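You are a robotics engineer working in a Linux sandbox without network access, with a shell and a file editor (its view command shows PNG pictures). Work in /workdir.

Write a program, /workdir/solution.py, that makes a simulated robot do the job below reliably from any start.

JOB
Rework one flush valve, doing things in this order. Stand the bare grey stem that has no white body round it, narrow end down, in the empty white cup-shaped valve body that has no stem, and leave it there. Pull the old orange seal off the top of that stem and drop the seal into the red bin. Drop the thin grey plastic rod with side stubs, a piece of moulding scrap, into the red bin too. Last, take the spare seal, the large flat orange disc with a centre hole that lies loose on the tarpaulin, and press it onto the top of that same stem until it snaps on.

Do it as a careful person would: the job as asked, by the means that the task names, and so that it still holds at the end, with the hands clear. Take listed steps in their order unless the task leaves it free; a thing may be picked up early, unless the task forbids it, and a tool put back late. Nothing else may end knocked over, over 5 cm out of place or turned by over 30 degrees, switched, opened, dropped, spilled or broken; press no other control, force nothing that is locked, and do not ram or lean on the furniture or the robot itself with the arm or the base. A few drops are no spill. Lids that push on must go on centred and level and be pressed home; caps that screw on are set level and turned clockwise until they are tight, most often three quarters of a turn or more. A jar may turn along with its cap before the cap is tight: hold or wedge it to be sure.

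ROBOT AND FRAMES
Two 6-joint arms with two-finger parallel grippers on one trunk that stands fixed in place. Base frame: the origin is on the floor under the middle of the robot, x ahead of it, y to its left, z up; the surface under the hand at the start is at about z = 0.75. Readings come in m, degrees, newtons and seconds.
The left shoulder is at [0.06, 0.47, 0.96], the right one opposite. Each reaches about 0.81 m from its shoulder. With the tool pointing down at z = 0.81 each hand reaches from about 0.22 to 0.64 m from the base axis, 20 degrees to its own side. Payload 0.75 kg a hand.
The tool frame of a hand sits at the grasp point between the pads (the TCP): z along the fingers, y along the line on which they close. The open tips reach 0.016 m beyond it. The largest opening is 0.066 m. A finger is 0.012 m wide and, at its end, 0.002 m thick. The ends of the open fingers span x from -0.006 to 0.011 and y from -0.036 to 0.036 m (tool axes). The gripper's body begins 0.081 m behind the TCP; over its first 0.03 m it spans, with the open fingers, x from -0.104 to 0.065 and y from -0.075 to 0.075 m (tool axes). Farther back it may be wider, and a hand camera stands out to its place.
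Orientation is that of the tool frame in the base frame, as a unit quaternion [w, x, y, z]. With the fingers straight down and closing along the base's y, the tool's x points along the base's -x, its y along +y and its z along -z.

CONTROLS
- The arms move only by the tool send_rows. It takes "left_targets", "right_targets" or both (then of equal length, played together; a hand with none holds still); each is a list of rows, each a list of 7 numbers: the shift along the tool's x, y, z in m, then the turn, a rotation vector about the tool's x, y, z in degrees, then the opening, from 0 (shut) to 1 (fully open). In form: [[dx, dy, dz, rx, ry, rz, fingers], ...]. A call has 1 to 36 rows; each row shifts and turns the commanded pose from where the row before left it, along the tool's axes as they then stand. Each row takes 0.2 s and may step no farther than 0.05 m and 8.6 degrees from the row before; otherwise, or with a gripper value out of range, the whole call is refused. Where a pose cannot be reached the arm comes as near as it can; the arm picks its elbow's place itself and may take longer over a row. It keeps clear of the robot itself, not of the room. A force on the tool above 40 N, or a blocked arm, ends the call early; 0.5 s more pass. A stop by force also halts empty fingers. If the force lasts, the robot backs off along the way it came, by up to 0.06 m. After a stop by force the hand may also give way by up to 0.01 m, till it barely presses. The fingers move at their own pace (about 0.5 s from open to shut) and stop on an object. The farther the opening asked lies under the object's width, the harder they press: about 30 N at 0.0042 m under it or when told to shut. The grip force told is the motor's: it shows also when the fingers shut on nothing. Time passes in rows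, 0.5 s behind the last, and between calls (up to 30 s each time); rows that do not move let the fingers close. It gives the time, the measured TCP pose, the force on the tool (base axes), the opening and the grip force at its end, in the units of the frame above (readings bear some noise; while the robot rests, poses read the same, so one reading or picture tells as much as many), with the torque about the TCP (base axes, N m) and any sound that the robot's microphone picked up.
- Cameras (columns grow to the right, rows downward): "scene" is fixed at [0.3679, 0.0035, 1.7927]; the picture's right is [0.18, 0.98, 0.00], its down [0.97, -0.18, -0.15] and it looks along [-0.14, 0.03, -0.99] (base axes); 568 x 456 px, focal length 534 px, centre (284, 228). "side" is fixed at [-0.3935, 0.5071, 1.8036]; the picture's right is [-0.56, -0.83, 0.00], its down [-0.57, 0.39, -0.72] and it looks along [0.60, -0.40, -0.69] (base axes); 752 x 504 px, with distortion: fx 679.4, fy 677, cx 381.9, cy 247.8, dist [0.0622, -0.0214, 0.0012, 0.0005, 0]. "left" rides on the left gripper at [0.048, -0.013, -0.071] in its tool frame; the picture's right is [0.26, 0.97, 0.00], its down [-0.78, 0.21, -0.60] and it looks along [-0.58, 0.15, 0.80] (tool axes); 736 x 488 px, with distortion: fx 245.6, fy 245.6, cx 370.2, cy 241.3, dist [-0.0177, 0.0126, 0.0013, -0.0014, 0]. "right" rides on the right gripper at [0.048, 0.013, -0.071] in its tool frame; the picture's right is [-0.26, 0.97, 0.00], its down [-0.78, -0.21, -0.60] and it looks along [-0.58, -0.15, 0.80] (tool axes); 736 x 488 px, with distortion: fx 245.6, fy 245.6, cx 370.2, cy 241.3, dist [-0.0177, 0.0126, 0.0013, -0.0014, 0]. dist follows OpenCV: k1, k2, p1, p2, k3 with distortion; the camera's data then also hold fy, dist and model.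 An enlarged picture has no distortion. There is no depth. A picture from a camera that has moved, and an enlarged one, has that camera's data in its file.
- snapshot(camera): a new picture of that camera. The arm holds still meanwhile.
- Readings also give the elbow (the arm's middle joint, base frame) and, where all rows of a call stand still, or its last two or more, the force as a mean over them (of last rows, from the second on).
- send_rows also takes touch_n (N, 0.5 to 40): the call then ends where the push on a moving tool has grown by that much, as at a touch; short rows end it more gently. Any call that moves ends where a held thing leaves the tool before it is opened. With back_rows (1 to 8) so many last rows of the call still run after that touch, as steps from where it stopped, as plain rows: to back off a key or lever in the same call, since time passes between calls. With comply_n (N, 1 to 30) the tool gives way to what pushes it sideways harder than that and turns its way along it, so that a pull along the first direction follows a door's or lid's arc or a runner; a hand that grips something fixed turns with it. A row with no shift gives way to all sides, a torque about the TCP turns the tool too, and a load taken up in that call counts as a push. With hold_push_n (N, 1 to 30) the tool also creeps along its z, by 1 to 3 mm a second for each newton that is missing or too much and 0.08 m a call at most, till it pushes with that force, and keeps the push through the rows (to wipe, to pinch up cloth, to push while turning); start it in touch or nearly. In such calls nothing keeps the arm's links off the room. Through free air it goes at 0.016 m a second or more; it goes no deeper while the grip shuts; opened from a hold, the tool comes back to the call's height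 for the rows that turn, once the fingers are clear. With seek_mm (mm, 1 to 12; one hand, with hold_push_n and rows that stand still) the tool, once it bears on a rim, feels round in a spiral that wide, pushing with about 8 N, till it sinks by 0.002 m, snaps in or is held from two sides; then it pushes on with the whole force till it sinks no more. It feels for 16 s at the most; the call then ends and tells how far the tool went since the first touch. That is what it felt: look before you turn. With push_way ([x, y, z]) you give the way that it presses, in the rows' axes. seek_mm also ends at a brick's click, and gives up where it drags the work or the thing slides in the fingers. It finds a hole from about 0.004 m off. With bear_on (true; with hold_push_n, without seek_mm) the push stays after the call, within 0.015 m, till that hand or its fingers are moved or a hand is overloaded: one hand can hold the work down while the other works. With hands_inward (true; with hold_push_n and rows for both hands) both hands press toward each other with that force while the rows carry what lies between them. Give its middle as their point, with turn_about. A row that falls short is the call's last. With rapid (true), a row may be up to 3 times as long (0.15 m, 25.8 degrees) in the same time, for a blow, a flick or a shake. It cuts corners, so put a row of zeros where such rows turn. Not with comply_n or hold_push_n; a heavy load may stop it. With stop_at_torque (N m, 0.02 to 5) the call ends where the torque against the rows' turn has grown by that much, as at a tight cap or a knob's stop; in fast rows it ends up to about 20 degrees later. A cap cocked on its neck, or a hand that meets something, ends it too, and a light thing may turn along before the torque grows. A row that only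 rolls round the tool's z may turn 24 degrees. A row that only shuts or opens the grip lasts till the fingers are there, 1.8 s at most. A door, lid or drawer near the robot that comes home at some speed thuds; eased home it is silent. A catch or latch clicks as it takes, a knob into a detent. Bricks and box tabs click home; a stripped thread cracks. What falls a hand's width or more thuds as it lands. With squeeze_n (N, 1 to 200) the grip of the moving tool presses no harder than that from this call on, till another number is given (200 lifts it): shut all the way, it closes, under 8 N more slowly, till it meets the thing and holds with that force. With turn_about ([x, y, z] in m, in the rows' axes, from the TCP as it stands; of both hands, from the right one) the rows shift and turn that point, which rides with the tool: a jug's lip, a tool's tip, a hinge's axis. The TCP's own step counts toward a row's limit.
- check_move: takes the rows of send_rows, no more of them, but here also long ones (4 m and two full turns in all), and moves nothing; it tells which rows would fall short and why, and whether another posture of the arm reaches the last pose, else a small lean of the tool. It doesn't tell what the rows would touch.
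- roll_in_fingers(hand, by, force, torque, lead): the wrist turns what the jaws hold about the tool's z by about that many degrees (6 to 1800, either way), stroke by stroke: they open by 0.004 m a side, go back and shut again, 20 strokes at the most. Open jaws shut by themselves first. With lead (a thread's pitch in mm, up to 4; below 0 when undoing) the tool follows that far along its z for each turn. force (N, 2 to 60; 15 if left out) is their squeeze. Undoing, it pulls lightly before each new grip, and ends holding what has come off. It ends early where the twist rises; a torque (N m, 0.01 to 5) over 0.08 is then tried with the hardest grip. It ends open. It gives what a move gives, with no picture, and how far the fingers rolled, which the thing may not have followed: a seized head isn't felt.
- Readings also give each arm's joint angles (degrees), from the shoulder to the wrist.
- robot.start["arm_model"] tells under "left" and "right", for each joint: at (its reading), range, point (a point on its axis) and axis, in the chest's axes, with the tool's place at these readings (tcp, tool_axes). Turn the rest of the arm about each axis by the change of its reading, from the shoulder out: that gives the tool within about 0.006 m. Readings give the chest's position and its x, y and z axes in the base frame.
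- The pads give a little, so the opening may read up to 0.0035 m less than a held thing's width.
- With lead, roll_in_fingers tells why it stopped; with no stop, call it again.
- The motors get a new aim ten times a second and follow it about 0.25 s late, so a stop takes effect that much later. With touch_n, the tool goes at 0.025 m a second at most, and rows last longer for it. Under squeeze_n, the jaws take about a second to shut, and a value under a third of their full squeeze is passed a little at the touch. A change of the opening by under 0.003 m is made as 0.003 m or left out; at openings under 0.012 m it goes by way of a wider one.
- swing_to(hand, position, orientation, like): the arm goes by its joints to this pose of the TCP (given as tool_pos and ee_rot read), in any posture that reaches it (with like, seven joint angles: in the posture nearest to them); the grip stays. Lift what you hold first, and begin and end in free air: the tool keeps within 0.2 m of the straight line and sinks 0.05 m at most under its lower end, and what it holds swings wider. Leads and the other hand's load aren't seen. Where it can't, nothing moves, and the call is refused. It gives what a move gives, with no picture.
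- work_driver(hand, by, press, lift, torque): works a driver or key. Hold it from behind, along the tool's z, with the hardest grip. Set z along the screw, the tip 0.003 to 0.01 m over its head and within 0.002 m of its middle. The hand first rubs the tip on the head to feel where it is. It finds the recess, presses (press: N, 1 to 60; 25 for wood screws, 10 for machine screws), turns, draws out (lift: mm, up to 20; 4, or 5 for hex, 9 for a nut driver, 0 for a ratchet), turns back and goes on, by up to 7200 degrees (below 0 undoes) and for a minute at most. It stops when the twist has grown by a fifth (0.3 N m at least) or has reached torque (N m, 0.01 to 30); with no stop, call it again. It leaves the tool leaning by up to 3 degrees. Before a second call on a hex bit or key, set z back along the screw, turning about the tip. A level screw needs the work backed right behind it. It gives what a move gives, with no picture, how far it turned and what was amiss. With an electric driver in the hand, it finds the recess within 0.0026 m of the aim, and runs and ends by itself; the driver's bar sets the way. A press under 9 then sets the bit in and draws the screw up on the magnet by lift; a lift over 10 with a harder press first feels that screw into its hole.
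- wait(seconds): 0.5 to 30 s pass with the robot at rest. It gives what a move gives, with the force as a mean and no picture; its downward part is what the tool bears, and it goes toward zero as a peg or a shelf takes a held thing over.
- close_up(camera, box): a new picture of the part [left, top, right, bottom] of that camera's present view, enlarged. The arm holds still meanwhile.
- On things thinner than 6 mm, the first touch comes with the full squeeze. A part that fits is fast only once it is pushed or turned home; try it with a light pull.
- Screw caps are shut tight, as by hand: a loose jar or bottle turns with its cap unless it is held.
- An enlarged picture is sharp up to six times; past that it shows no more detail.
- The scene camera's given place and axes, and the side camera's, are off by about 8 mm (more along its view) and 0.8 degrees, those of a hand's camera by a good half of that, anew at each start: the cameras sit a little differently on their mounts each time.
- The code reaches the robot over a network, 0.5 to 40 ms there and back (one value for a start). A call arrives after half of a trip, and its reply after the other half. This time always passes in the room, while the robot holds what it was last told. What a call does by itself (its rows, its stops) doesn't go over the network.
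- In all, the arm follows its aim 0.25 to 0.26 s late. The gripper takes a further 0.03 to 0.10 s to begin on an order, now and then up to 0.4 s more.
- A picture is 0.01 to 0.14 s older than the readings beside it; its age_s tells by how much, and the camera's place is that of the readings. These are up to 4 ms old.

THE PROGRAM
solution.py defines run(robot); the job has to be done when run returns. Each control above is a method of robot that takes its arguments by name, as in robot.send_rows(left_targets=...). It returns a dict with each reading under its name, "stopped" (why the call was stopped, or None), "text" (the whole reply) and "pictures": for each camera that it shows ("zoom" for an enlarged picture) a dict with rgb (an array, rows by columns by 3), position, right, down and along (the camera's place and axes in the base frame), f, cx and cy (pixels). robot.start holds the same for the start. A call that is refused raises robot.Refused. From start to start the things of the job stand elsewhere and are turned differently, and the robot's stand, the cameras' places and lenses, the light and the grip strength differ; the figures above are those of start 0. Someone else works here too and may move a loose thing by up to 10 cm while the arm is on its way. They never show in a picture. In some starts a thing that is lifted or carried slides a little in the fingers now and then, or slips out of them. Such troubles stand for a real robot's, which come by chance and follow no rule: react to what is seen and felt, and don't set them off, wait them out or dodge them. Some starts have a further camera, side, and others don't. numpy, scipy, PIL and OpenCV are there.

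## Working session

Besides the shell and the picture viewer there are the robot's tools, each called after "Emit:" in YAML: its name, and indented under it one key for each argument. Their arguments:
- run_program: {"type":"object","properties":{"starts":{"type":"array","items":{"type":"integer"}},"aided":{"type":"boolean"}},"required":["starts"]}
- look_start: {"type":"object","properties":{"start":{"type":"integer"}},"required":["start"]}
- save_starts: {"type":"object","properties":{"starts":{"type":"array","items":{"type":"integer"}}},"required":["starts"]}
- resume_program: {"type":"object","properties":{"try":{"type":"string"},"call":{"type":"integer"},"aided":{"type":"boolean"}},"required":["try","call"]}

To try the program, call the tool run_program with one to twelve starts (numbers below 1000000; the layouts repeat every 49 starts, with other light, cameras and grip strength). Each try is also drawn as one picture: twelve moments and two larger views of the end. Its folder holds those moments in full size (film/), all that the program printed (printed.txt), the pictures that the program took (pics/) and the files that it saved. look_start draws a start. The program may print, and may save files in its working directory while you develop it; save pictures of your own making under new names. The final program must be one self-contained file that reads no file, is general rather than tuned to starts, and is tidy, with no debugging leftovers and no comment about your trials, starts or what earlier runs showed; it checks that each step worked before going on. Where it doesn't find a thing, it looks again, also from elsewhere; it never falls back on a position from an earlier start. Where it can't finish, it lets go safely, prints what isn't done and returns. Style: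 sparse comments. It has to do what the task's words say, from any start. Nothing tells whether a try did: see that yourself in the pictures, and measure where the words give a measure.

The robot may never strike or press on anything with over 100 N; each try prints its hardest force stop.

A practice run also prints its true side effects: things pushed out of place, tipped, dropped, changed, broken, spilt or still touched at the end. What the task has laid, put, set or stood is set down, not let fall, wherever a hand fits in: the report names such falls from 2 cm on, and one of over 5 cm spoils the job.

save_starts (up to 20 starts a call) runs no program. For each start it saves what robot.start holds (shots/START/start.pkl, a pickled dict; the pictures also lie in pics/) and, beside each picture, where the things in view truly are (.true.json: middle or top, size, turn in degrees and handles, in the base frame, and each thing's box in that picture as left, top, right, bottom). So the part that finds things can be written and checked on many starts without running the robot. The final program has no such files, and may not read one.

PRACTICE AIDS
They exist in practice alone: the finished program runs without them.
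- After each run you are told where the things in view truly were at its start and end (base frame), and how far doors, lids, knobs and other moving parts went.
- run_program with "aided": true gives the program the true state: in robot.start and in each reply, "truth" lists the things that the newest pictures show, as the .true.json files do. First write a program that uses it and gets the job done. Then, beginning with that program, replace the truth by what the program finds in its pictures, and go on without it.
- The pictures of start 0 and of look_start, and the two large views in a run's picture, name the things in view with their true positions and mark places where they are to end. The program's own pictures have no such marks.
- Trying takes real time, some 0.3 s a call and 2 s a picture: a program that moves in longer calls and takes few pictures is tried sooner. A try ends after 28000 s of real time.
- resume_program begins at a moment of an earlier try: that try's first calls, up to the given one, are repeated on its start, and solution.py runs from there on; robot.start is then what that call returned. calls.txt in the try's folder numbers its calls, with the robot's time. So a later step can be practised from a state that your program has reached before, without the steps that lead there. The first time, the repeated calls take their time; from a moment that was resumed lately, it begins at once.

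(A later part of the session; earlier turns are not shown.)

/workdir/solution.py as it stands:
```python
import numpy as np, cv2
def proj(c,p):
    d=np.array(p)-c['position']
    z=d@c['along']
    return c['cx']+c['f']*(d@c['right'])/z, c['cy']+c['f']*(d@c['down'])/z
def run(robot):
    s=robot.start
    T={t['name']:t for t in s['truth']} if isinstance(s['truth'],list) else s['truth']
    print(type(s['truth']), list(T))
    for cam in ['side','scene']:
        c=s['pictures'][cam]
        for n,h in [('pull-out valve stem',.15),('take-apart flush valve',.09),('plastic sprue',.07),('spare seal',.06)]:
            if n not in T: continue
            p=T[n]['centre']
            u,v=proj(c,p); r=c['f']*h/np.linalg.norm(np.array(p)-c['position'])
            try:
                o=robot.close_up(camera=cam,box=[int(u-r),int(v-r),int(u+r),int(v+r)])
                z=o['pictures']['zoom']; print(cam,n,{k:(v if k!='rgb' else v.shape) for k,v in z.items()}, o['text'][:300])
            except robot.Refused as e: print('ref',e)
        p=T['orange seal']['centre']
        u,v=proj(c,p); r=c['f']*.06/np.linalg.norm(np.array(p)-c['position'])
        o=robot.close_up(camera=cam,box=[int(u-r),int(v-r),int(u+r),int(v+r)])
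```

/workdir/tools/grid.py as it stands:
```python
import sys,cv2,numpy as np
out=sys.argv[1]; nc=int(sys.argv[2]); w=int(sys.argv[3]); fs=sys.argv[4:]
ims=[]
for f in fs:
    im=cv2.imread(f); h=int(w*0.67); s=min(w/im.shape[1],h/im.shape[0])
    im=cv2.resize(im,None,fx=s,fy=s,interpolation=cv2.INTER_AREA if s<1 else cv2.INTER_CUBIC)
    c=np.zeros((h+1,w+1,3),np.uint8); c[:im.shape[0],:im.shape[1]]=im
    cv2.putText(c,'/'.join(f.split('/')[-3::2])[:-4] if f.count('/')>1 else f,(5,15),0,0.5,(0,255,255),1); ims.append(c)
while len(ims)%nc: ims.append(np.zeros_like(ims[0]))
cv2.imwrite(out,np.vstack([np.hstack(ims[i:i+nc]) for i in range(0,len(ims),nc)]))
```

View /workdir/v/g.png

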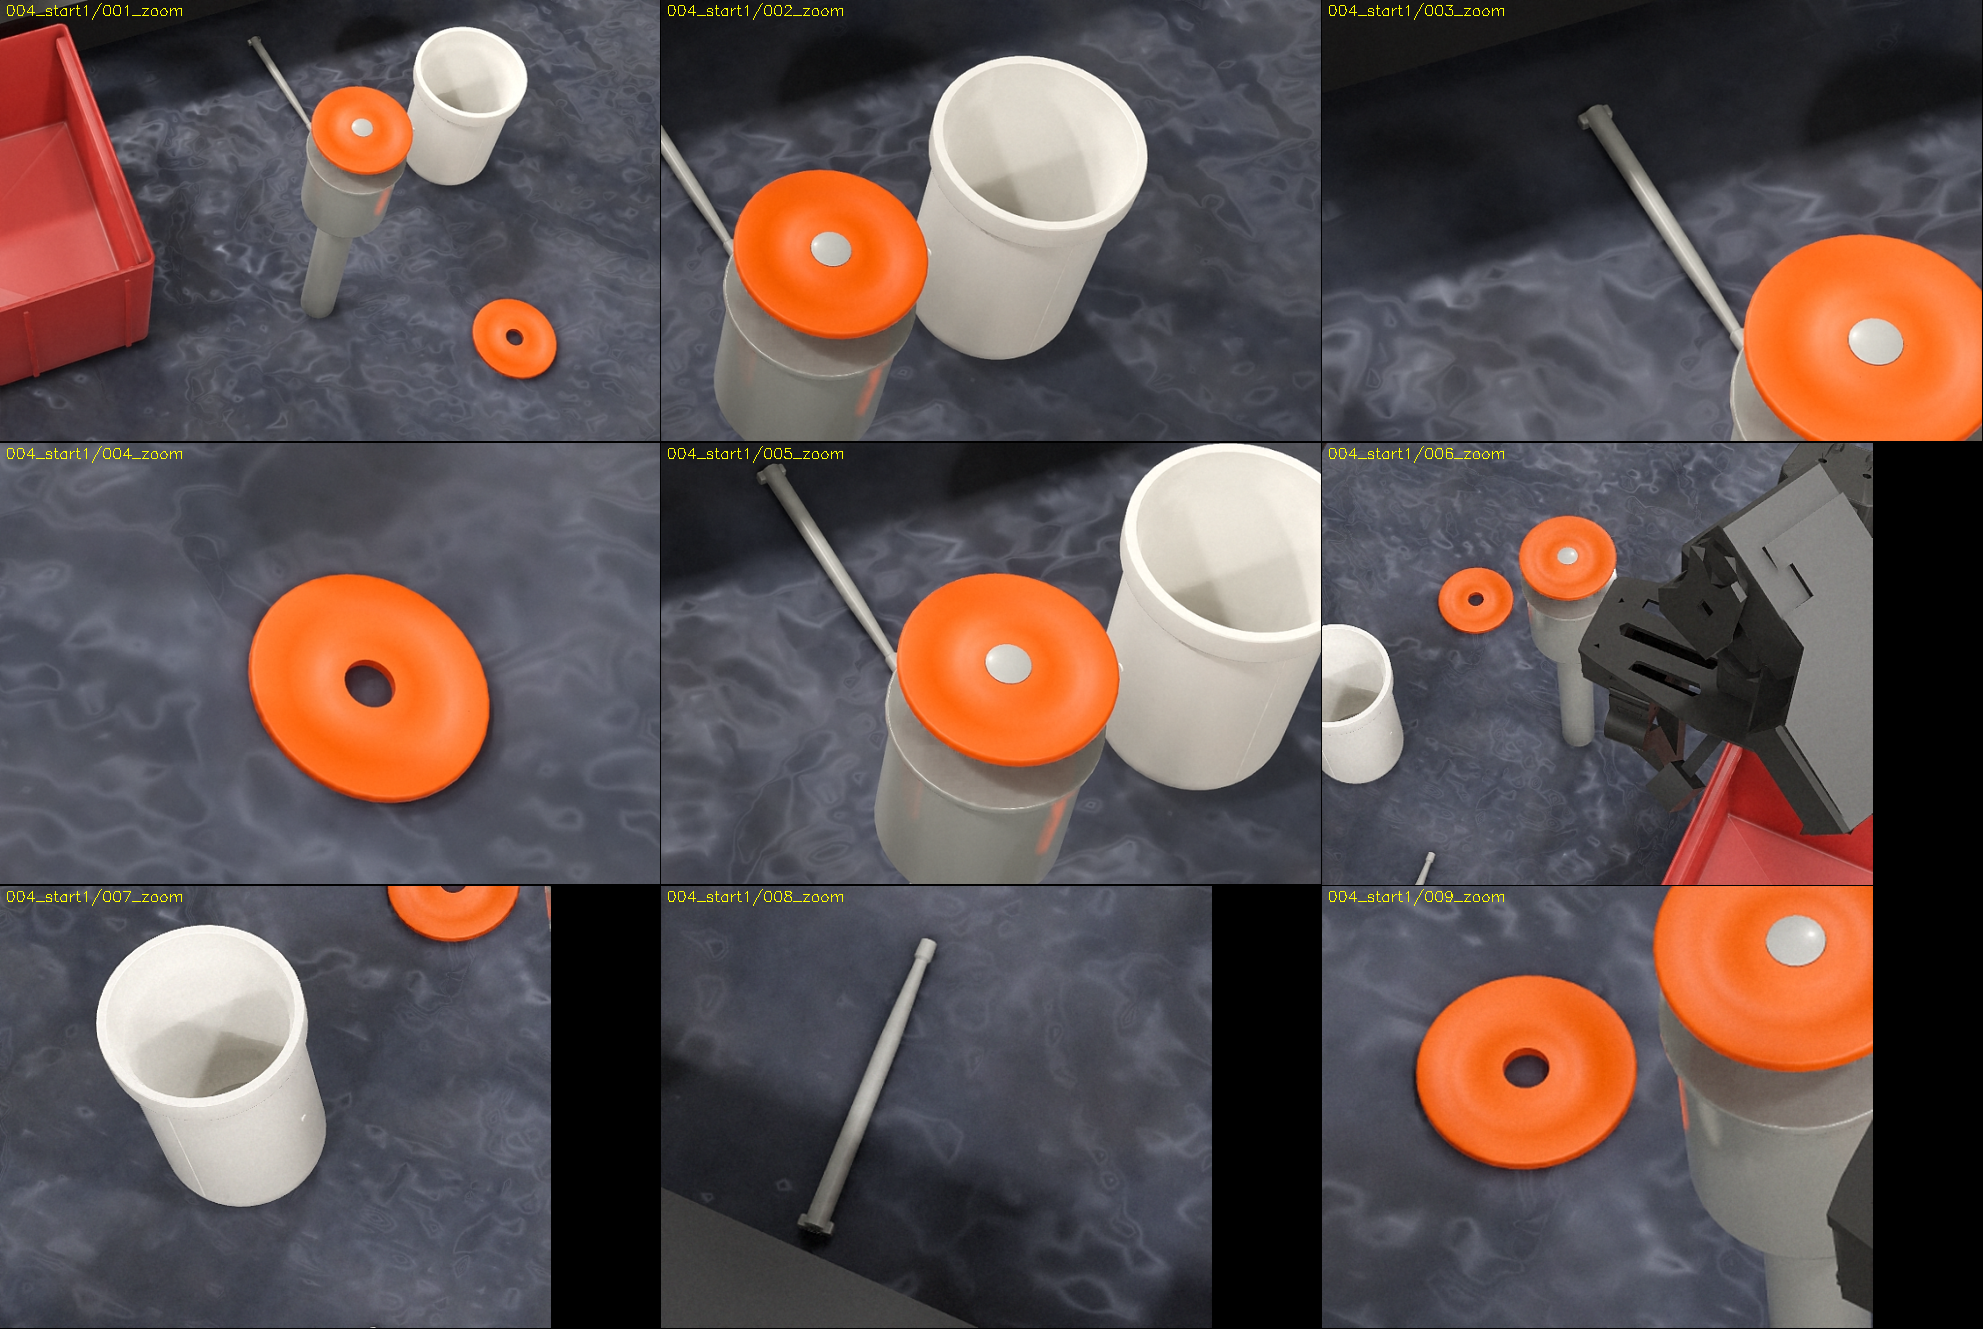

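```bash
cd /workdir; mkdir -p exp; cat > exp/lib.py <<'E'
import numpy as np, cv2, pickle
from scipy.spatial.transform import Rotation as Rot
np.set_printoptions(precision=4, suppress=True, linewidth=200)
def unit(v): v=np.asarray(v,float); return v/np.linalg.norm(v)
def qmat(q): return Rot.from_quat([q[1],q[2],q[3],q[0]]).as_matrix()
def matq(R): q=Rot.from_matrix(R).as_quat(); return [float(q[3]),*map(float,q[:3])]
def frame(z,y):
    z=unit(z); y=np.asarray(y,float); y=unit(y-z*(y@z)); return np.column_stack([np.cross(y,z),y,z])
def tool(heading,pitch,roll=0):
    # heading: direction (deg) of lean; pitch 0 = down, 90 = level
    R0=np.diag([-1.,1,-1])
    return Rot.from_euler('z',heading,degrees=True).as_matrix()@Rot.from_euler('y',-pitch,degrees=True).as_matrix()@R0@Rot.from_euler('z',roll,degrees=True).as_matrix()
def proj(c,p):
    d=np.array(p)-c['position']; z=d@c['along']
    return np.array([c['cx']+c['f']*(d@c['right'])/z, c['cy']+c['f']*(d@c['down'])/z])
class Arm:
    def __init__(s,robot,name):
        s.r=robot; s.n=name; s.read(robot.start); s.cp=s.p.copy(); s.cR=s.R.copy(); s.grip=min(1.0,s.gap/0.066)
    def read(s,o):
        n=s.n; s.o=o
        s.p=np.array(o[n+'_tool_pos']); s.R=qmat(o[n+'_ee_rot']); s.F=np.array(o[n+'_contact_force']); s.gap=o[n+'_finger_gap']; s.q=np.array(o[n+'_joint angles'])
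    def rows(s,p,R,step=0.03,turn=6,grip=None,n=None):
        if grip is not None: s.grip=grip
        rv=Rot.from_matrix(s.cR.T@R).as_rotvec(); d=np.asarray(p)-s.cp
        n=n or max(1,int(np.ceil(max(np.linalg.norm(d)/step,np.degrees(np.linalg.norm(rv))/turn))))
        out=[]
        for i in range(n):
            out.append([*map(float,s.cR.T@d/n),*map(float,np.degrees(rv/n)),float(s.grip)])
            s.cR=s.cR@Rot.from_rotvec(rv/n).as_matrix()
        s.cp=np.array(p,float)
        return out
    def send(s,rows,**k):
        for i in range(0,len(rows),36):
            o=s.r.send_rows(**{s.n+'_targets':rows[i:i+36]},**k); s.read(o)
            if o['stopped']: print('STOP',o['stopped']); break
        return o
    def go(s,p,R=None,step=0.03,turn=6,grip=None,hold=0,**k):
        R=s.cR if R is None else R
        rows=s.rows(p,R,step,turn,grip)+[[0]*6+[float(s.grip)]]*hold
        o=s.send(rows,**k); s.say(); return o
    def say(s,t=''):
        print(f"{t} t={s.o['time']:.1f} {s.n} cmd{s.cp} err mm{np.round((s.p-s.cp)*1e3,1)} rot{np.round(Rot.from_matrix(s.R@s.cR.T).as_rotvec(degrees=True),1)} F{s.F} gap{s.gap} gf{s.o[s.n+'_grasp_force']} q{s.q}")
def zoom(robot,cam,c,p,h):
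    u,v=proj(c,p); r=c['f']*h/((np.array(p)-c['position'])@c['along'])
    H,W=c['rgb'].shape[:2]; rx=r*W/H
    return robot.close_up(camera=cam,box=[int(max(0,u-rx)),int(max(0,v-r)),int(min(W,u+rx)),int(min(H,v+r))])['pictures']['zoom']
def truth(o): return {t['name']:t for t in o['truth']}
E
cat > exp/e1.py <<'E'
def run(robot):
    T=truth(robot.start); L=Arm(robot,'left'); Rr=Arm(robot,'right')
    S=np.array(T['orange seal']['centre']); C=np.array(T['take-apart flush valve']['centre'])
    L.say()
    for i in range(3):
        o=L.send([[0]*6+[1]]); L.say('zero')
    print(o['text'], list(o), list(o['pictures']))
    L.go([0.45,0.33,1.10],tool(0,0))
    for i in range(2):
        o=L.send([[0]*6+[1]]); L.say('zero')
    # look level at the stem: pitch 54 makes the camera level
    for pos,R in [([0.36,0.27,0.98],tool(-50,54)),([0.38,0.22,0.97],tool(-50,54)),([0.38,0.22,0.99],tool(-50,54))]:
        print(robot.check_move(left_targets=Arm.rows(__import__('copy').copy(L),pos,R))['text'])
        L.go(pos,R)
        o=robot.snapshot(camera='left'); c=o['pictures']['left']
        zoom(robot,'left',c,S-[0,0,.03],0.07)
    print(o['text'],list(o))
E
cat > mk.sh <<'E'
#!/bin/bash
cat exp/lib.py exp/$1.py > solution.py
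E
chmod +x mk.sh; ./mk.sh e1
```

```text
(no output)
```

Emit:
run_program:
  starts: [1]
  aided: true

```text
start 1: the program ran to its end; ended at 10 s after 18 calls; force stops 0; side effects: none; picture: runs/005_start1/film.png
truly, at the start (base frame, m): pull-out valve stem middle [0.43, 0.13, 0.869], turned -90.0 degrees; take-apart flush valve middle [0.35, 0.27, 0.809], turned -90.0 degrees; orange seal middle [0.43, 0.13, 0.985], turned -90.0 degrees; reject bin middle [0.32, -0.12, 0.812], turned 0.0 degrees; plastic sprue middle [0.249, 0.179, 0.753], turned 6.0 degrees; spare seal middle [0.5, 0.25, 0.752], turned -90.0 degrees; rubber washer middle [0.527, -0.063, 0.79], turned 25.0 degrees; rubber washer middle [0.507, -0.086, 0.778], turned 122.0 degrees; rubber washer middle [0.514, -0.092, 0.778], turned 87.0 degrees; rubber washer middle [0.538, -0.054, 0.789], turned 144.0 degrees; rubber washer middle [0.521, -0.102, 0.779], turned 82.0 degrees; rubber washer middle [0.527, -0.11, 0.779], turned -179.0 degrees; rubber washer middle [0.536, -0.123, 0.778], turned -121.0 degrees; rubber washer middle [0.589, -0.084, 0.806], turned -51.0 degrees; rubber washer middle [0.548, -0.133, 0.776], turned -64.0 degrees; rubber washer middle [0.562, -0.089, 0.774], turned -118.0 degrees
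truly, at the end (base frame, m): pull-out valve stem middle [0.43, 0.13, 0.869], turned -90.0 degrees; take-apart flush valve middle [0.35, 0.27, 0.809], turned -90.0 degrees; orange seal middle [0.43, 0.13, 0.985], turned -90.0 degrees; reject bin middle [0.32, -0.12, 0.812], turned 0.0 degrees; plastic sprue middle [0.249, 0.179, 0.753], turned 6.0 degrees; spare seal middle [0.5, 0.25, 0.752], turned -90.0 degrees; rubber washer middle [0.538, -0.054, 0.789], turned 144.0 degrees; rubber washer middle [0.527, -0.063, 0.79], turned 25.0 degrees; rubber washer middle [0.507, -0.086, 0.778], turned 122.0 degrees; rubber washer middle [0.514, -0.092, 0.778], turned 87.0 degrees; rubber washer middle [0.521, -0.102, 0.779], turned 82.0 degrees; rubber washer middle [0.562, -0.051, 0.753], turned -99.0 degrees; rubber washer middle [0.527, -0.11, 0.779], turned -179.0 degrees; rubber washer middle [0.536, -0.123, 0.778], turned -121.0 degrees; rubber washer middle [0.589, -0.084, 0.806], turned -51.0 degrees; rubber washer middle [0.582, -0.06, 0.759], turned 46.0 degrees
.2801 1.0951] err mm[0.1 0.1 0. ] rot[0. 0. 0.] F[-1.5  0.1 -1.2] gap0.066 gf0.1 q[32.6 -0.5  0.  83.9 -0.1 97.1 32.5]
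time: 2.2
left_tool_pos: [0.3577, 0.2802, 1.0951]
left_ee_rot: [-0.003, 0.0, 1.0, 0.003]
left_contact_force: [-1.5, 0.1, -1.2]
left_mean force: [-1.25, 0.35, -0.98]
left_ft_torque: [0.13, 0.04, 0.01]
left_finger_gap: 0.066
left_grasp_force: 0.1
left_joint angles: [32.6, -0.5, 0.0, 83.9, -0.1, 97.1, 32.5]
left_elbow: [0.108, 0.439, 1.2608]
right_tool_pos: [0.2884, -0.0303, 1.0927]
right_ee_rot: [-0.004, -0.001, 1.0, -0.006]
right_contact_force: [4.1, 8.1, 5.9]
right_mean force: [3.84, 8.13, 5.44]
right_ft_torque: [-0.12, 0.03, -0.04]
right_finger_gap: 0.066
right_grasp_force: 0.0
right_joint angles: [62.5, 36.6, 0.0, 28.4, 0.2, 115.9, 62.4]
right_elbow: [0.1651, -0.2689, 1.1651]
left joints allow a turn about the tool's z of: [200.0, -140.0]
chest position: [0.0001, -0.0001, 0.9601]
chest axes: [[1.0, 0.0, 0.0], [0.0, 1.0, 0.0], [0.0, 0.0, 1.0]] ['stopped', 'text', 'time', 'left_tool_pos', 'left_ee_rot', 'left_contact_force', 'left_mean force', 'left_ft_torque', 'left_finger_gap', 'left_grasp_force', 'left_joint angles', 'left_elbow', 'right_tool_pos', 'right_ee_rot', 'right_contact_force', 'right_mean force', 'right_ft_torque', 'right_finger_gap', 'right_grasp_force', 'right_joint angles', 'right_elbow', "left joints allow a turn about the tool's z of", 'chest position', 'chest axes', 'truth', 'pictures'] []
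 t=3.5 left cmd[0.45 0.33 1.1 ] err mm[-1.1  0.6  1.1] rot[-0.3 -0.3  0.2] F[-17.7   5.6 -12.2] gap0.066 gf0.0 q[ 19.6  11.4   0.   67.3   0.2 101.   19.8]
zero t=4.2 left cmd[0.45 0.33 1.1 ] err mm[-0.1  0.8  1. ] rot[-0.3 -0.2  0.2] F[-18.3   4.4 -11. ] gap0.066 gf0.0 q[ 19.5  11.6   0.   67.1   0.3 101.   19.7]
zero t=5.0 left cmd[0.45 0.33 1.1 ] err mm[0.  0.8 1.2] rot[-0.3 -0.2  0.2] F[-16.4   4.6 -10.7] gap0.066 gf0.1 q[ 19.5  11.6   0.   67.    0.3 101.   19.7]
every row is in reach
 t=8.1 left cmd[0.36 0.27 0.98] err mm[ 0.9 -2.   0.5] rot[ 0.1 -0.3 -0.8] F[ 8.8 -3.   1.3] gap0.066 gf0.0 q[ 21.3 -18.2   0.  141.8  75.9  24.1 -93.2]
every row is in reach
 t=9.1 left cmd[0.38 0.22 0.97] err mm[-2.6  3.6  1.6] rot[-0.2 -0.2 -0.1] F[-9.7  8.2  0.9] gap0.066 gf0.0 q[ 29.7 -10.5   0.  136.8  86.1  16.5 -98.2]
every row is in reach
 t=9.8 left cmd[0.38 0.22 0.99] err mm[-1.1  3.1 -9.9] rot[0.5 1.  0.4] F[ 0.7 -2.7 -7.3] gap0.066 gf0.0 q[ 30.  -11.3   0.  134.7  71.4  16.8 -82.5]
taken ['stopped', 'text', 'taken', 'truth', 'pictures']
```

```bash
cd /workdir; head -4 runs/005_start1/printed.txt; python3 tools/grid.py v/g.png 3 660 $(ls runs/005_start1/pics/*.png | grep -v 000_ | head -9)
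```

```text
 t=0.0 left cmd[0.3576 0.2801 1.0951] err mm[0. 0. 0.] rot[0. 0. 0.] F[-0.5  0.6 -0.5] gap0.066 gf0.0 q[32.6 -0.5  0.  84.  -0.1 97.1 32.5]
zero t=0.8 left cmd[0.3576 0.2801 1.0951] err mm[0.  0.1 0. ] rot[0. 0. 0.] F[-2.3  0.9 -0.7] gap0.066 gf0.1 q[32.6 -0.5  0.  84.  -0.1 97.1 32.5]
zero t=1.5 left cmd[0.3576 0.2801 1.0951] err mm[0.  0.1 0. ] rot[0. 0. 0.] F[-0.7  1.  -1.1] gap0.066 gf0.1 q[32.6 -0.5  0.  83.9 -0.1 97.1 32.5]
zero t=2.2 left cmd[0.3576 0.2801 1.0951] err mm[0.1 0.1 0. ] rot[0. 0. 0.] F[-1.5  0.1 -1.2] gap0.066 gf0.1 q[32.6 -0.5  0.  83.9 -0.1 97.1 32.5]
```

View /workdir/v/g.png

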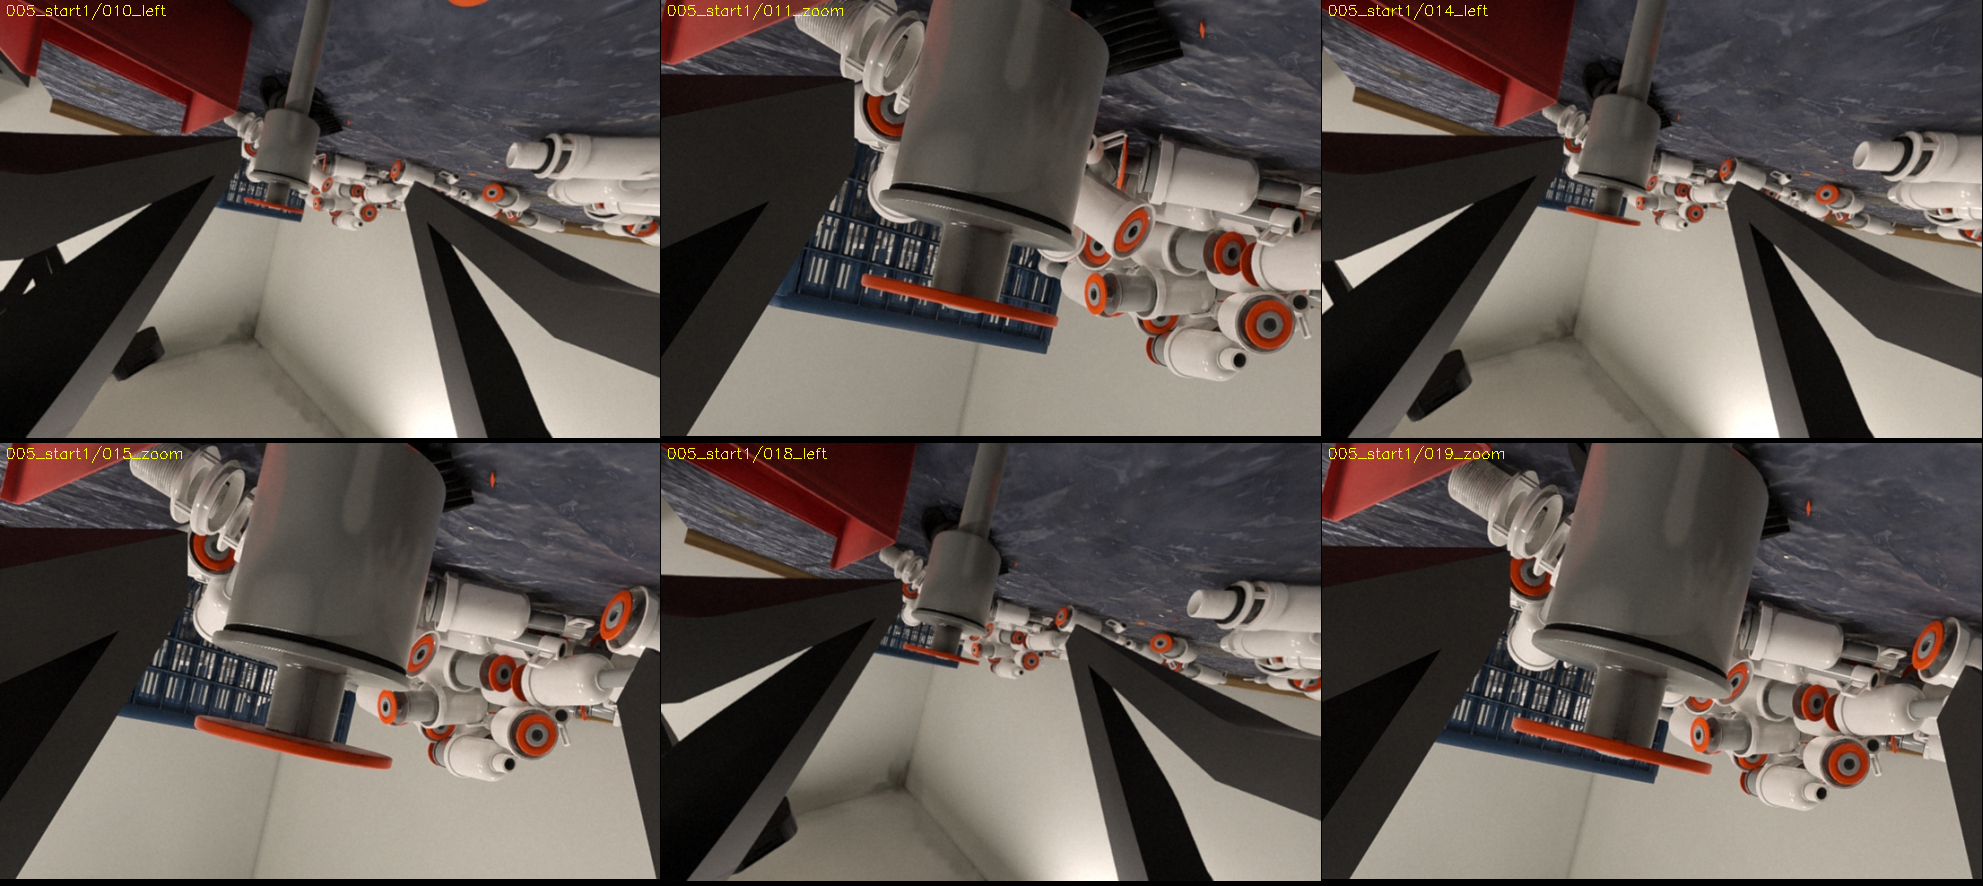

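```bash
cd /workdir; python3 - <<'E'
import pickle,numpy as np
np.set_printoptions(precision=4,suppress=True,linewidth=200)
for s in range(24):
    d=pickle.load(open(f'shots/{s}/start.pkl','rb'))
    o=''
    for h in ['left','right']:
        m=d['arm_model'][h]; P=np.array(m['point'])
        o+=f" sh{P[1]} up {np.linalg.norm(P[3]-P[1]):.4f} fore {np.linalg.norm(P[5]-P[3]):.4f} hand {np.linalg.norm(np.array(m['tcp'])-P[5]):.4f}"
    print(s,o)
E
python3 - <<'E'
import cv2,json,numpy as np
im=cv2.imread('/workdir/runs/005_start1/pics/019_zoom.png'); print(im.shape, open('/workdir/runs/005_start1/pics/019_zoom.json').read())
for n in ['019_zoom','018_left']:
    c=json.load(open(f'/workdir/runs/005_start1/pics/{n}.json')); im=cv2.imread(f'/workdir/runs/005_start1/pics/{n}.png')
    # rectify on the vertical plane through the stem axis
    S=np.array([0.43,0.13,0.985]); pos=np.array(c['position']); h=S-pos; h[2]=0; h/=np.linalg.norm(h); r=np.cross(h,[0,0,1])
    a,z=np.meshgrid(np.arange(-0.06,0.06,0.00025),np.arange(1.01,0.74,-0.00025))
    P=S*[1,1,0]+a[...,None]*r+z[...,None]*[0,0,1]-pos
    u=c['cx']+c['f']*(P@c['right'])/(P@c['along']); v=c['cy']+c['f']*(P@c['down'])/(P@c['along'])
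    o=cv2.remap(im,u.astype('f4'),v.astype('f4'),cv2.INTER_CUBIC)
    for k in range(0,1080,40): cv2.line(o,(0,k),(30,k),(0,255,255)); cv2.putText(o,f'{1.01-k*0.00025:.2f}',(30,k+4),0,0.35,(0,255,255))
    for k in range(0,480,40): cv2.line(o,(k,0),(k,20),(0,255,255))
    cv2.imwrite(f'/workdir/v/r_{n}.png',o); print(pos)
cv2.imwrite('/workdir/v/g.png',np.hstack([cv2.imread(f'/workdir/v/r_{n}.png') for n in ['019_zoom','018_left']]))
E
```

```text
0  sh[0.06 0.47 0.  ] up 0.3059 fore 0.2999 hand 0.1997 sh[ 0.06 -0.47  0.  ] up 0.3058 fore 0.3001 hand 0.1997
1  sh[0.06 0.47 0.  ] up 0.3058 fore 0.3000 hand 0.1997 sh[ 0.06 -0.47  0.  ] up 0.3059 fore 0.3000 hand 0.1997
2  sh[0.06 0.47 0.  ] up 0.3059 fore 0.3000 hand 0.1997 sh[ 0.06 -0.47  0.  ] up 0.3058 fore 0.3000 hand 0.1997
3  sh[0.06 0.47 0.  ] up 0.3059 fore 0.3000 hand 0.1998 sh[ 0.06 -0.47  0.  ] up 0.3058 fore 0.3000 hand 0.1998
4  sh[0.06 0.47 0.  ] up 0.3059 fore 0.3000 hand 0.1997 sh[ 0.06 -0.47  0.  ] up 0.3058 fore 0.3000 hand 0.1997
5  sh[0.06 0.47 0.  ] up 0.3058 fore 0.3000 hand 0.1997 sh[ 0.06 -0.47  0.  ] up 0.3058 fore 0.3000 hand 0.1997
6  sh[0.06 0.47 0.  ] up 0.3059 fore 0.3001 hand 0.1997 sh[ 0.06 -0.47  0.  ] up 0.3058 fore 0.3000 hand 0.1997
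7  sh[0.06 0.47 0.  ] up 0.3059 fore 0.3000 hand 0.1997 sh[ 0.06 -0.47  0.  ] up 0.3058 fore 0.3000 hand 0.1997
8  sh[0.06 0.47 0.  ] up 0.3058 fore 0.3000 hand 0.1997 sh[ 0.06 -0.47  0.  ] up 0.3058 fore 0.3000 hand 0.1997
9  sh[0.06 0.47 0.  ] up 0.3059 fore 0.3000 hand 0.1997 sh[ 0.06 -0.47  0.  ] up 0.3059 fore 0.3000 hand 0.1998
10  sh[0.06 0.47 0.  ] up 0.3059 fore 0.3001 hand 0.1998 sh[ 0.06 -0.47  0.  ] up 0.3058 fore 0.3000 hand 0.1997
11  sh[0.06 0.47 0.  ] up 0.3058 fore 0.3000 hand 0.1997 sh[ 0.06 -0.47  0.  ] up 0.3059 fore 0.3000 hand 0.1998
12  sh[0.06 0.47 0.  ] up 0.3058 fore 0.3000 hand 0.1997 sh[ 0.06 -0.47  0.  ] up 0.3058 fore 0.3000 hand 0.1997
13  sh[0.06 0.47 0.  ] up 0.3059 fore 0.3000 hand 0.1997 sh[ 0.06 -0.47  0.  ] up 0.3058 fore 0.3000 hand 0.1997
14  sh[0.06 0.47 0.  ] up 0.3059 fore 0.3000 hand 0.1998 sh[ 0.06 -0.47  0.  ] up 0.3058 fore 0.3000 hand 0.1997
15  sh[0.06 0.47 0.  ] up 0.3058 fore 0.3000 hand 0.1998 sh[ 0.06 -0.47  0.  ] up 0.3058 fore 0.3000 hand 0.1997
16  sh[0.06 0.47 0.  ] up 0.3058 fore 0.3000 hand 0.1998 sh[ 0.06 -0.47  0.  ] up 0.3058 fore 0.3000 hand 0.1997
17  sh[0.06 0.47 0.  ] up 0.3058 fore 0.3000 hand 0.1997 sh[ 0.06 -0.47  0.  ] up 0.3058 fore 0.3000 hand 0.1997
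18  sh[0.06 0.47 0.  ] up 0.3058 fore 0.3000 hand 0.1997 sh[ 0.06 -0.47  0.  ] up 0.3058 fore 0.3000 hand 0.1997
19  sh[0.06 0.47 0.  ] up 0.3058 fore 0.3000 hand 0.1998 sh[ 0.06 -0.47  0.  ] up 0.3058 fore 0.3001 hand 0.1997
20  sh[0.06 0.47 0.  ] up 0.3059 fore 0.3000 hand 0.1997 sh[ 0.06 -0.47  0.  ] up 0.3058 fore 0.3000 hand 0.1997
21  sh[0.06 0.47 0.  ] up 0.3059 fore 0.2999 hand 0.1997 sh[ 0.06 -0.47  0.  ] up 0.3059 fore 0.3000 hand 0.1998
22  sh[0.06 0.47 0.  ] up 0.3058 fore 0.2999 hand 0.1998 sh[ 0.06 -0.47  0.  ] up 0.3059 fore 0.3000 hand 0.1998
23  sh[0.06 0.47 0.  ] up 0.3058 fore 0.3000 hand 0.1997 sh[ 0.06 -0.47  0.  ] up 0.3058 fore 0.3001 hand 0.1998
(486, 736, 3) {"position": [0.3133, 0.2796, 0.984], "right": [0.6373, 0.7414, -0.2102], "down": [0.1565, 0.1426, 0.9773], "along": [0.7546, -0.6557, -0.0252], "f": 644.5, "cx": 474.4, "cy": 352.9, "age_s": 0.113}
[0.3133 0.2796 0.984 ]
[0.3133 0.2795 0.9839]
```

View /workdir/v/g.png

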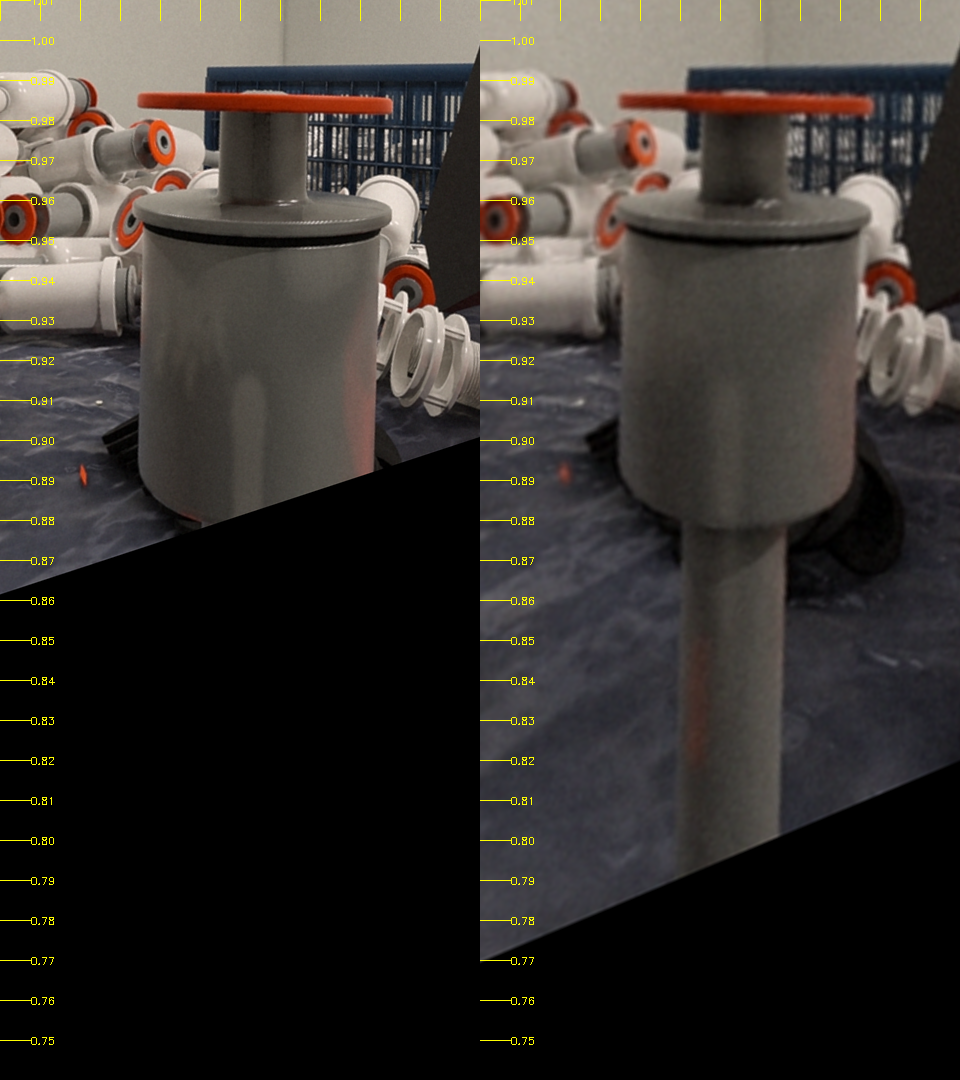

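```bash
cd /workdir; cat > exp/e2.py <<'E'
def run(robot):
    T=truth(robot.start); L=Arm(robot,'left'); Rr=Arm(robot,'right')
    S=np.array(T['orange seal']['centre']); C=np.array(T['take-apart flush valve']['centre'])
    L.go(L.cp*[1,1,0]+[0,0,1.1])
    L.go([C[0]-0.02,C[1]+0.02,1.1],tool(0,0))
    L.go([C[0]-0.02,C[1]+0.02,0.95],tool(0,0))
    c=robot.snapshot(camera='left')['pictures']['left']
    zoom(robot,'left',c,C,0.07)
    L.go([C[0]+0.047,C[1]+0.013,0.93],tool(0,0))
    c=robot.snapshot(camera='left')['pictures']['left']
    zoom(robot,'left',c,C,0.07)
    L.go([C[0]-0.08,C[1]+0.10,0.95],tool(0,0))
    for g in [1,0.5,0]:
        L.go(L.cp,grip=g,hold=3)
        robot.close_up(camera='left',box=[240,100,510,280])
    c=robot.snapshot(camera='left')['pictures']['left']
    robot.close_up(camera='right',box=[220,100,490,280])
E
./mk.sh e2
```

```text
(no output)
```

Emit:
run_program:
  starts: [0]
  aided: true

```text
start 0: the program ran to its end; ended at 11 s after 17 calls; force stops 0; side effects: none; picture: runs/006_start0/film.png
truly, at the start (base frame, m): pull-out valve stem middle [0.43, 0.13, 0.869], turned -90.0 degrees; take-apart flush valve middle [0.35, 0.27, 0.809], turned -90.0 degrees; orange seal middle [0.43, 0.13, 0.985], turned -90.0 degrees; reject bin middle [0.32, -0.12, 0.812], turned 0.0 degrees; plastic sprue middle [0.235, 0.135, 0.753], turned 142.0 degrees; spare seal middle [0.5, 0.25, 0.752], turned -90.0 degrees; rubber washer middle [0.527, -0.063, 0.79], turned 25.0 degrees; rubber washer middle [0.507, -0.086, 0.778], turned 122.0 degrees; rubber washer middle [0.514, -0.092, 0.778], turned 87.0 degrees; rubber washer middle [0.538, -0.055, 0.789], turned 144.0 degrees; rubber washer middle [0.521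, -0.102, 0.779], turned 82.0 degrees; rubber washer middle [0.527, -0.111, 0.779], turned -179.0 degrees; rubber washer middle [0.536, -0.123, 0.778], turned -121.0 degrees; torn rubber washer middle [0.622, 0.537, 0.786], turned 17.0 degrees; valve base middle [0.622, 0.534, 0.785], turned 17.0 degrees; rubber washer middle [0.589, -0.084, 0.806], turned -51.0 degrees
truly, at the end (base frame, m): pull-out valve stem middle [0.43, 0.13, 0.869], turned -90.0 degrees; take-apart flush valve middle [0.35, 0.27, 0.809], turned -90.0 degrees; orange seal middle [0.43, 0.13, 0.985], turned -90.0 degrees; reject bin middle [0.32, -0.12, 0.812], turned 0.0 degrees; plastic sprue middle [0.235, 0.135, 0.753], turned 142.0 degrees; spare seal middle [0.5, 0.25, 0.752], turned -90.0 degrees; finished flush valve middle [0.428, 0.677, 0.809], turned -170.0 degrees; valve stem middle [0.423, 0.671, 0.807], slid to 0.0015 (shut 0.0, open -0.032); rubber washer middle [0.527, -0.063, 0.79], turned 25.0 degrees; rubber washer middle [0.507, -0.086, 0.778], turned 122.0 degrees; rubber washer middle [0.514, -0.092, 0.778], turned 87.0 degrees; rubber washer middle [0.538, -0.055, 0.789], turned 144.0 degrees; rubber washer middle [0.521, -0.102, 0.779], turned 82.0 degrees; rubber washer middle [0.527, -0.111, 0.779], turned -179.0 degrees; rubber washer middle [0.536, -0.123, 0.778], turned -121.0 degrees; torn rubber washer middle [0.622, 0.537, 0.786], turned 17.0 degrees
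truly, parts that move: valve stem slides from 0 (shut) to -32 (open) mm: 1.5 at the start, 1.5 to 1.5 on the way, 1.5 at the end
 t=0.8 left cmd[0.4045 0.3517 1.1   ] err mm[-1.4  0.7 -2.6] rot[-0.   0.2  0. ] F[-10.4   4.5 -10.4] gap0.0661 gf0.1 q[19.   1.6  0.  80.9 -0.1 98.4 19. ]
 t=2.1 left cmd[0.33 0.29 1.1 ] err mm[ 2.  -1.1 -3.8] rot[ 0.7  0.7 -0.1] F[15.  -9.2  8.8] gap0.0661 gf0.0 q[33.8 -5.2  0.  89.2 -0.2 97.1 33.6]
 t=3.8 left cmd[0.33 0.29 0.95] err mm[ 0.1 -0.5  6.1] rot[-0.3 -0.9 -0.2] F[ 0.6 -1.4  7.4] gap0.0661 gf0.0 q[ 33.9  -3.4   0.  114.3  -0.2  68.2  33.7]
 t=5.0 left cmd[0.397 0.283 0.93 ] err mm[-2.5  1.   1.9] rot[ 0.1 -0.2 -0.2] F[-12.6   7.6  -1.7] gap0.0661 gf0.0 q[ 29.1   9.    0.  103.7  -0.2  67.3  29. ]
 t=6.8 left cmd[0.27 0.37 0.95] err mm[ 4.1 -0.8 -0.9] rot[ 0.2  0.  -0.2] F[12.7 -7.6 -0.3] gap0.0661 gf0.1 q[ 25.3 -18.7   0.  131.2  -0.2  67.7  25.1]
 t=8.2 left cmd[0.27 0.37 0.95] err mm[ 3.5 -0.3 -1.2] rot[ 0.2  0.  -0.2] F[11.7 -7.2 -0.9] gap0.0661 gf0.0 q[ 25.3 -18.9   0.  131.4  -0.2  67.7  25.1]
 t=9.7 left cmd[0.27 0.37 0.95] err mm[ 2.9 -0.2 -1.3] rot[ 0.1  0.1 -0.2] F[12.1 -6.3 -0.4] gap0.0331 gf0.2 q[ 25.2 -19.    0.  131.5   0.   67.7  25. ]
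 t=11.3 left cmd[0.27 0.37 0.95] err mm[ 2.5  0.5 -1.5] rot[0.  0.3 0.1] F[ 9.8 -5.9 -2.3] gap0.0 gf23.5 q[ 25.  -19.    0.  131.5   0.1  67.9  25. ]
```

```bash
cd /workdir; d=$(ls -d runs/* | tail -1); python3 tools/grid.py v/g.png 3 660 $(ls $d/pics/*.png | grep -v 000_ | head -9)
```

```text
(no output)
```

View /workdir/v/g.png

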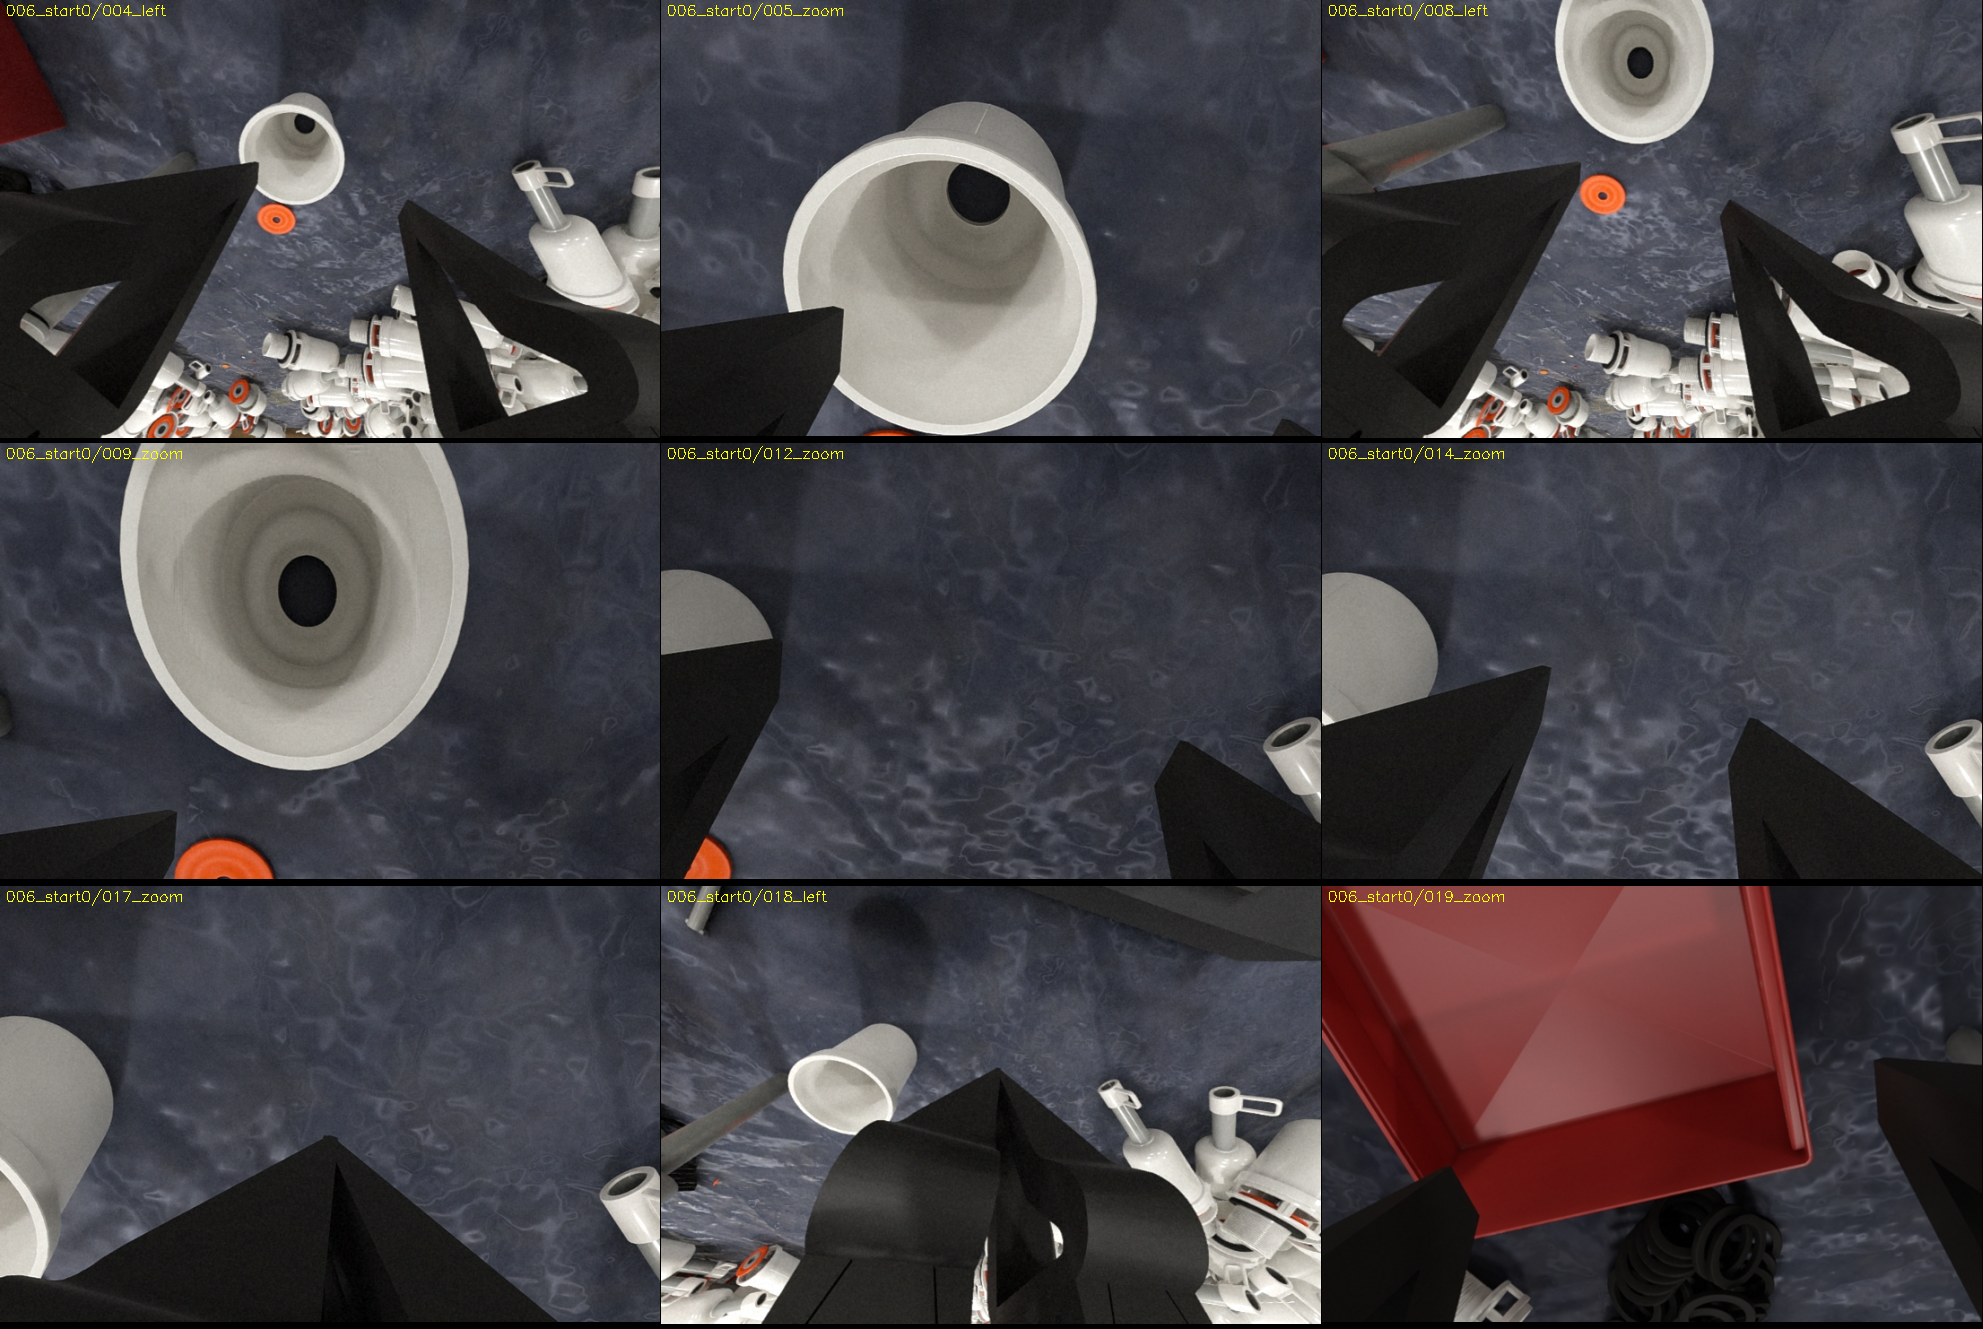

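```bash
cd /workdir; cat > exp/e3.py <<'E'
def run(robot):
    T=truth(robot.start); L=Arm(robot,'left'); Rr=Arm(robot,'right')
    D=[]
    for g in [1,0.3]:
        o=robot.send_rows(left_targets=[[0]*6+[g]]*4,right_targets=[[0]*6+[g]]*4)
        for h,box in [('left',[230,100,530,300]),('right',[210,100,510,300])]:
            z=robot.close_up(camera=h,box=box)['pictures']['zoom']
            D.append(dict(hand=h,pic=z,p=o[h+'_tool_pos'],q=o[h+'_ee_rot'],gap=o[h+'_finger_gap']))
    pickle.dump(D,open('fing.pkl','wb'))
E
./mk.sh e3
```

```text
(no output)
```

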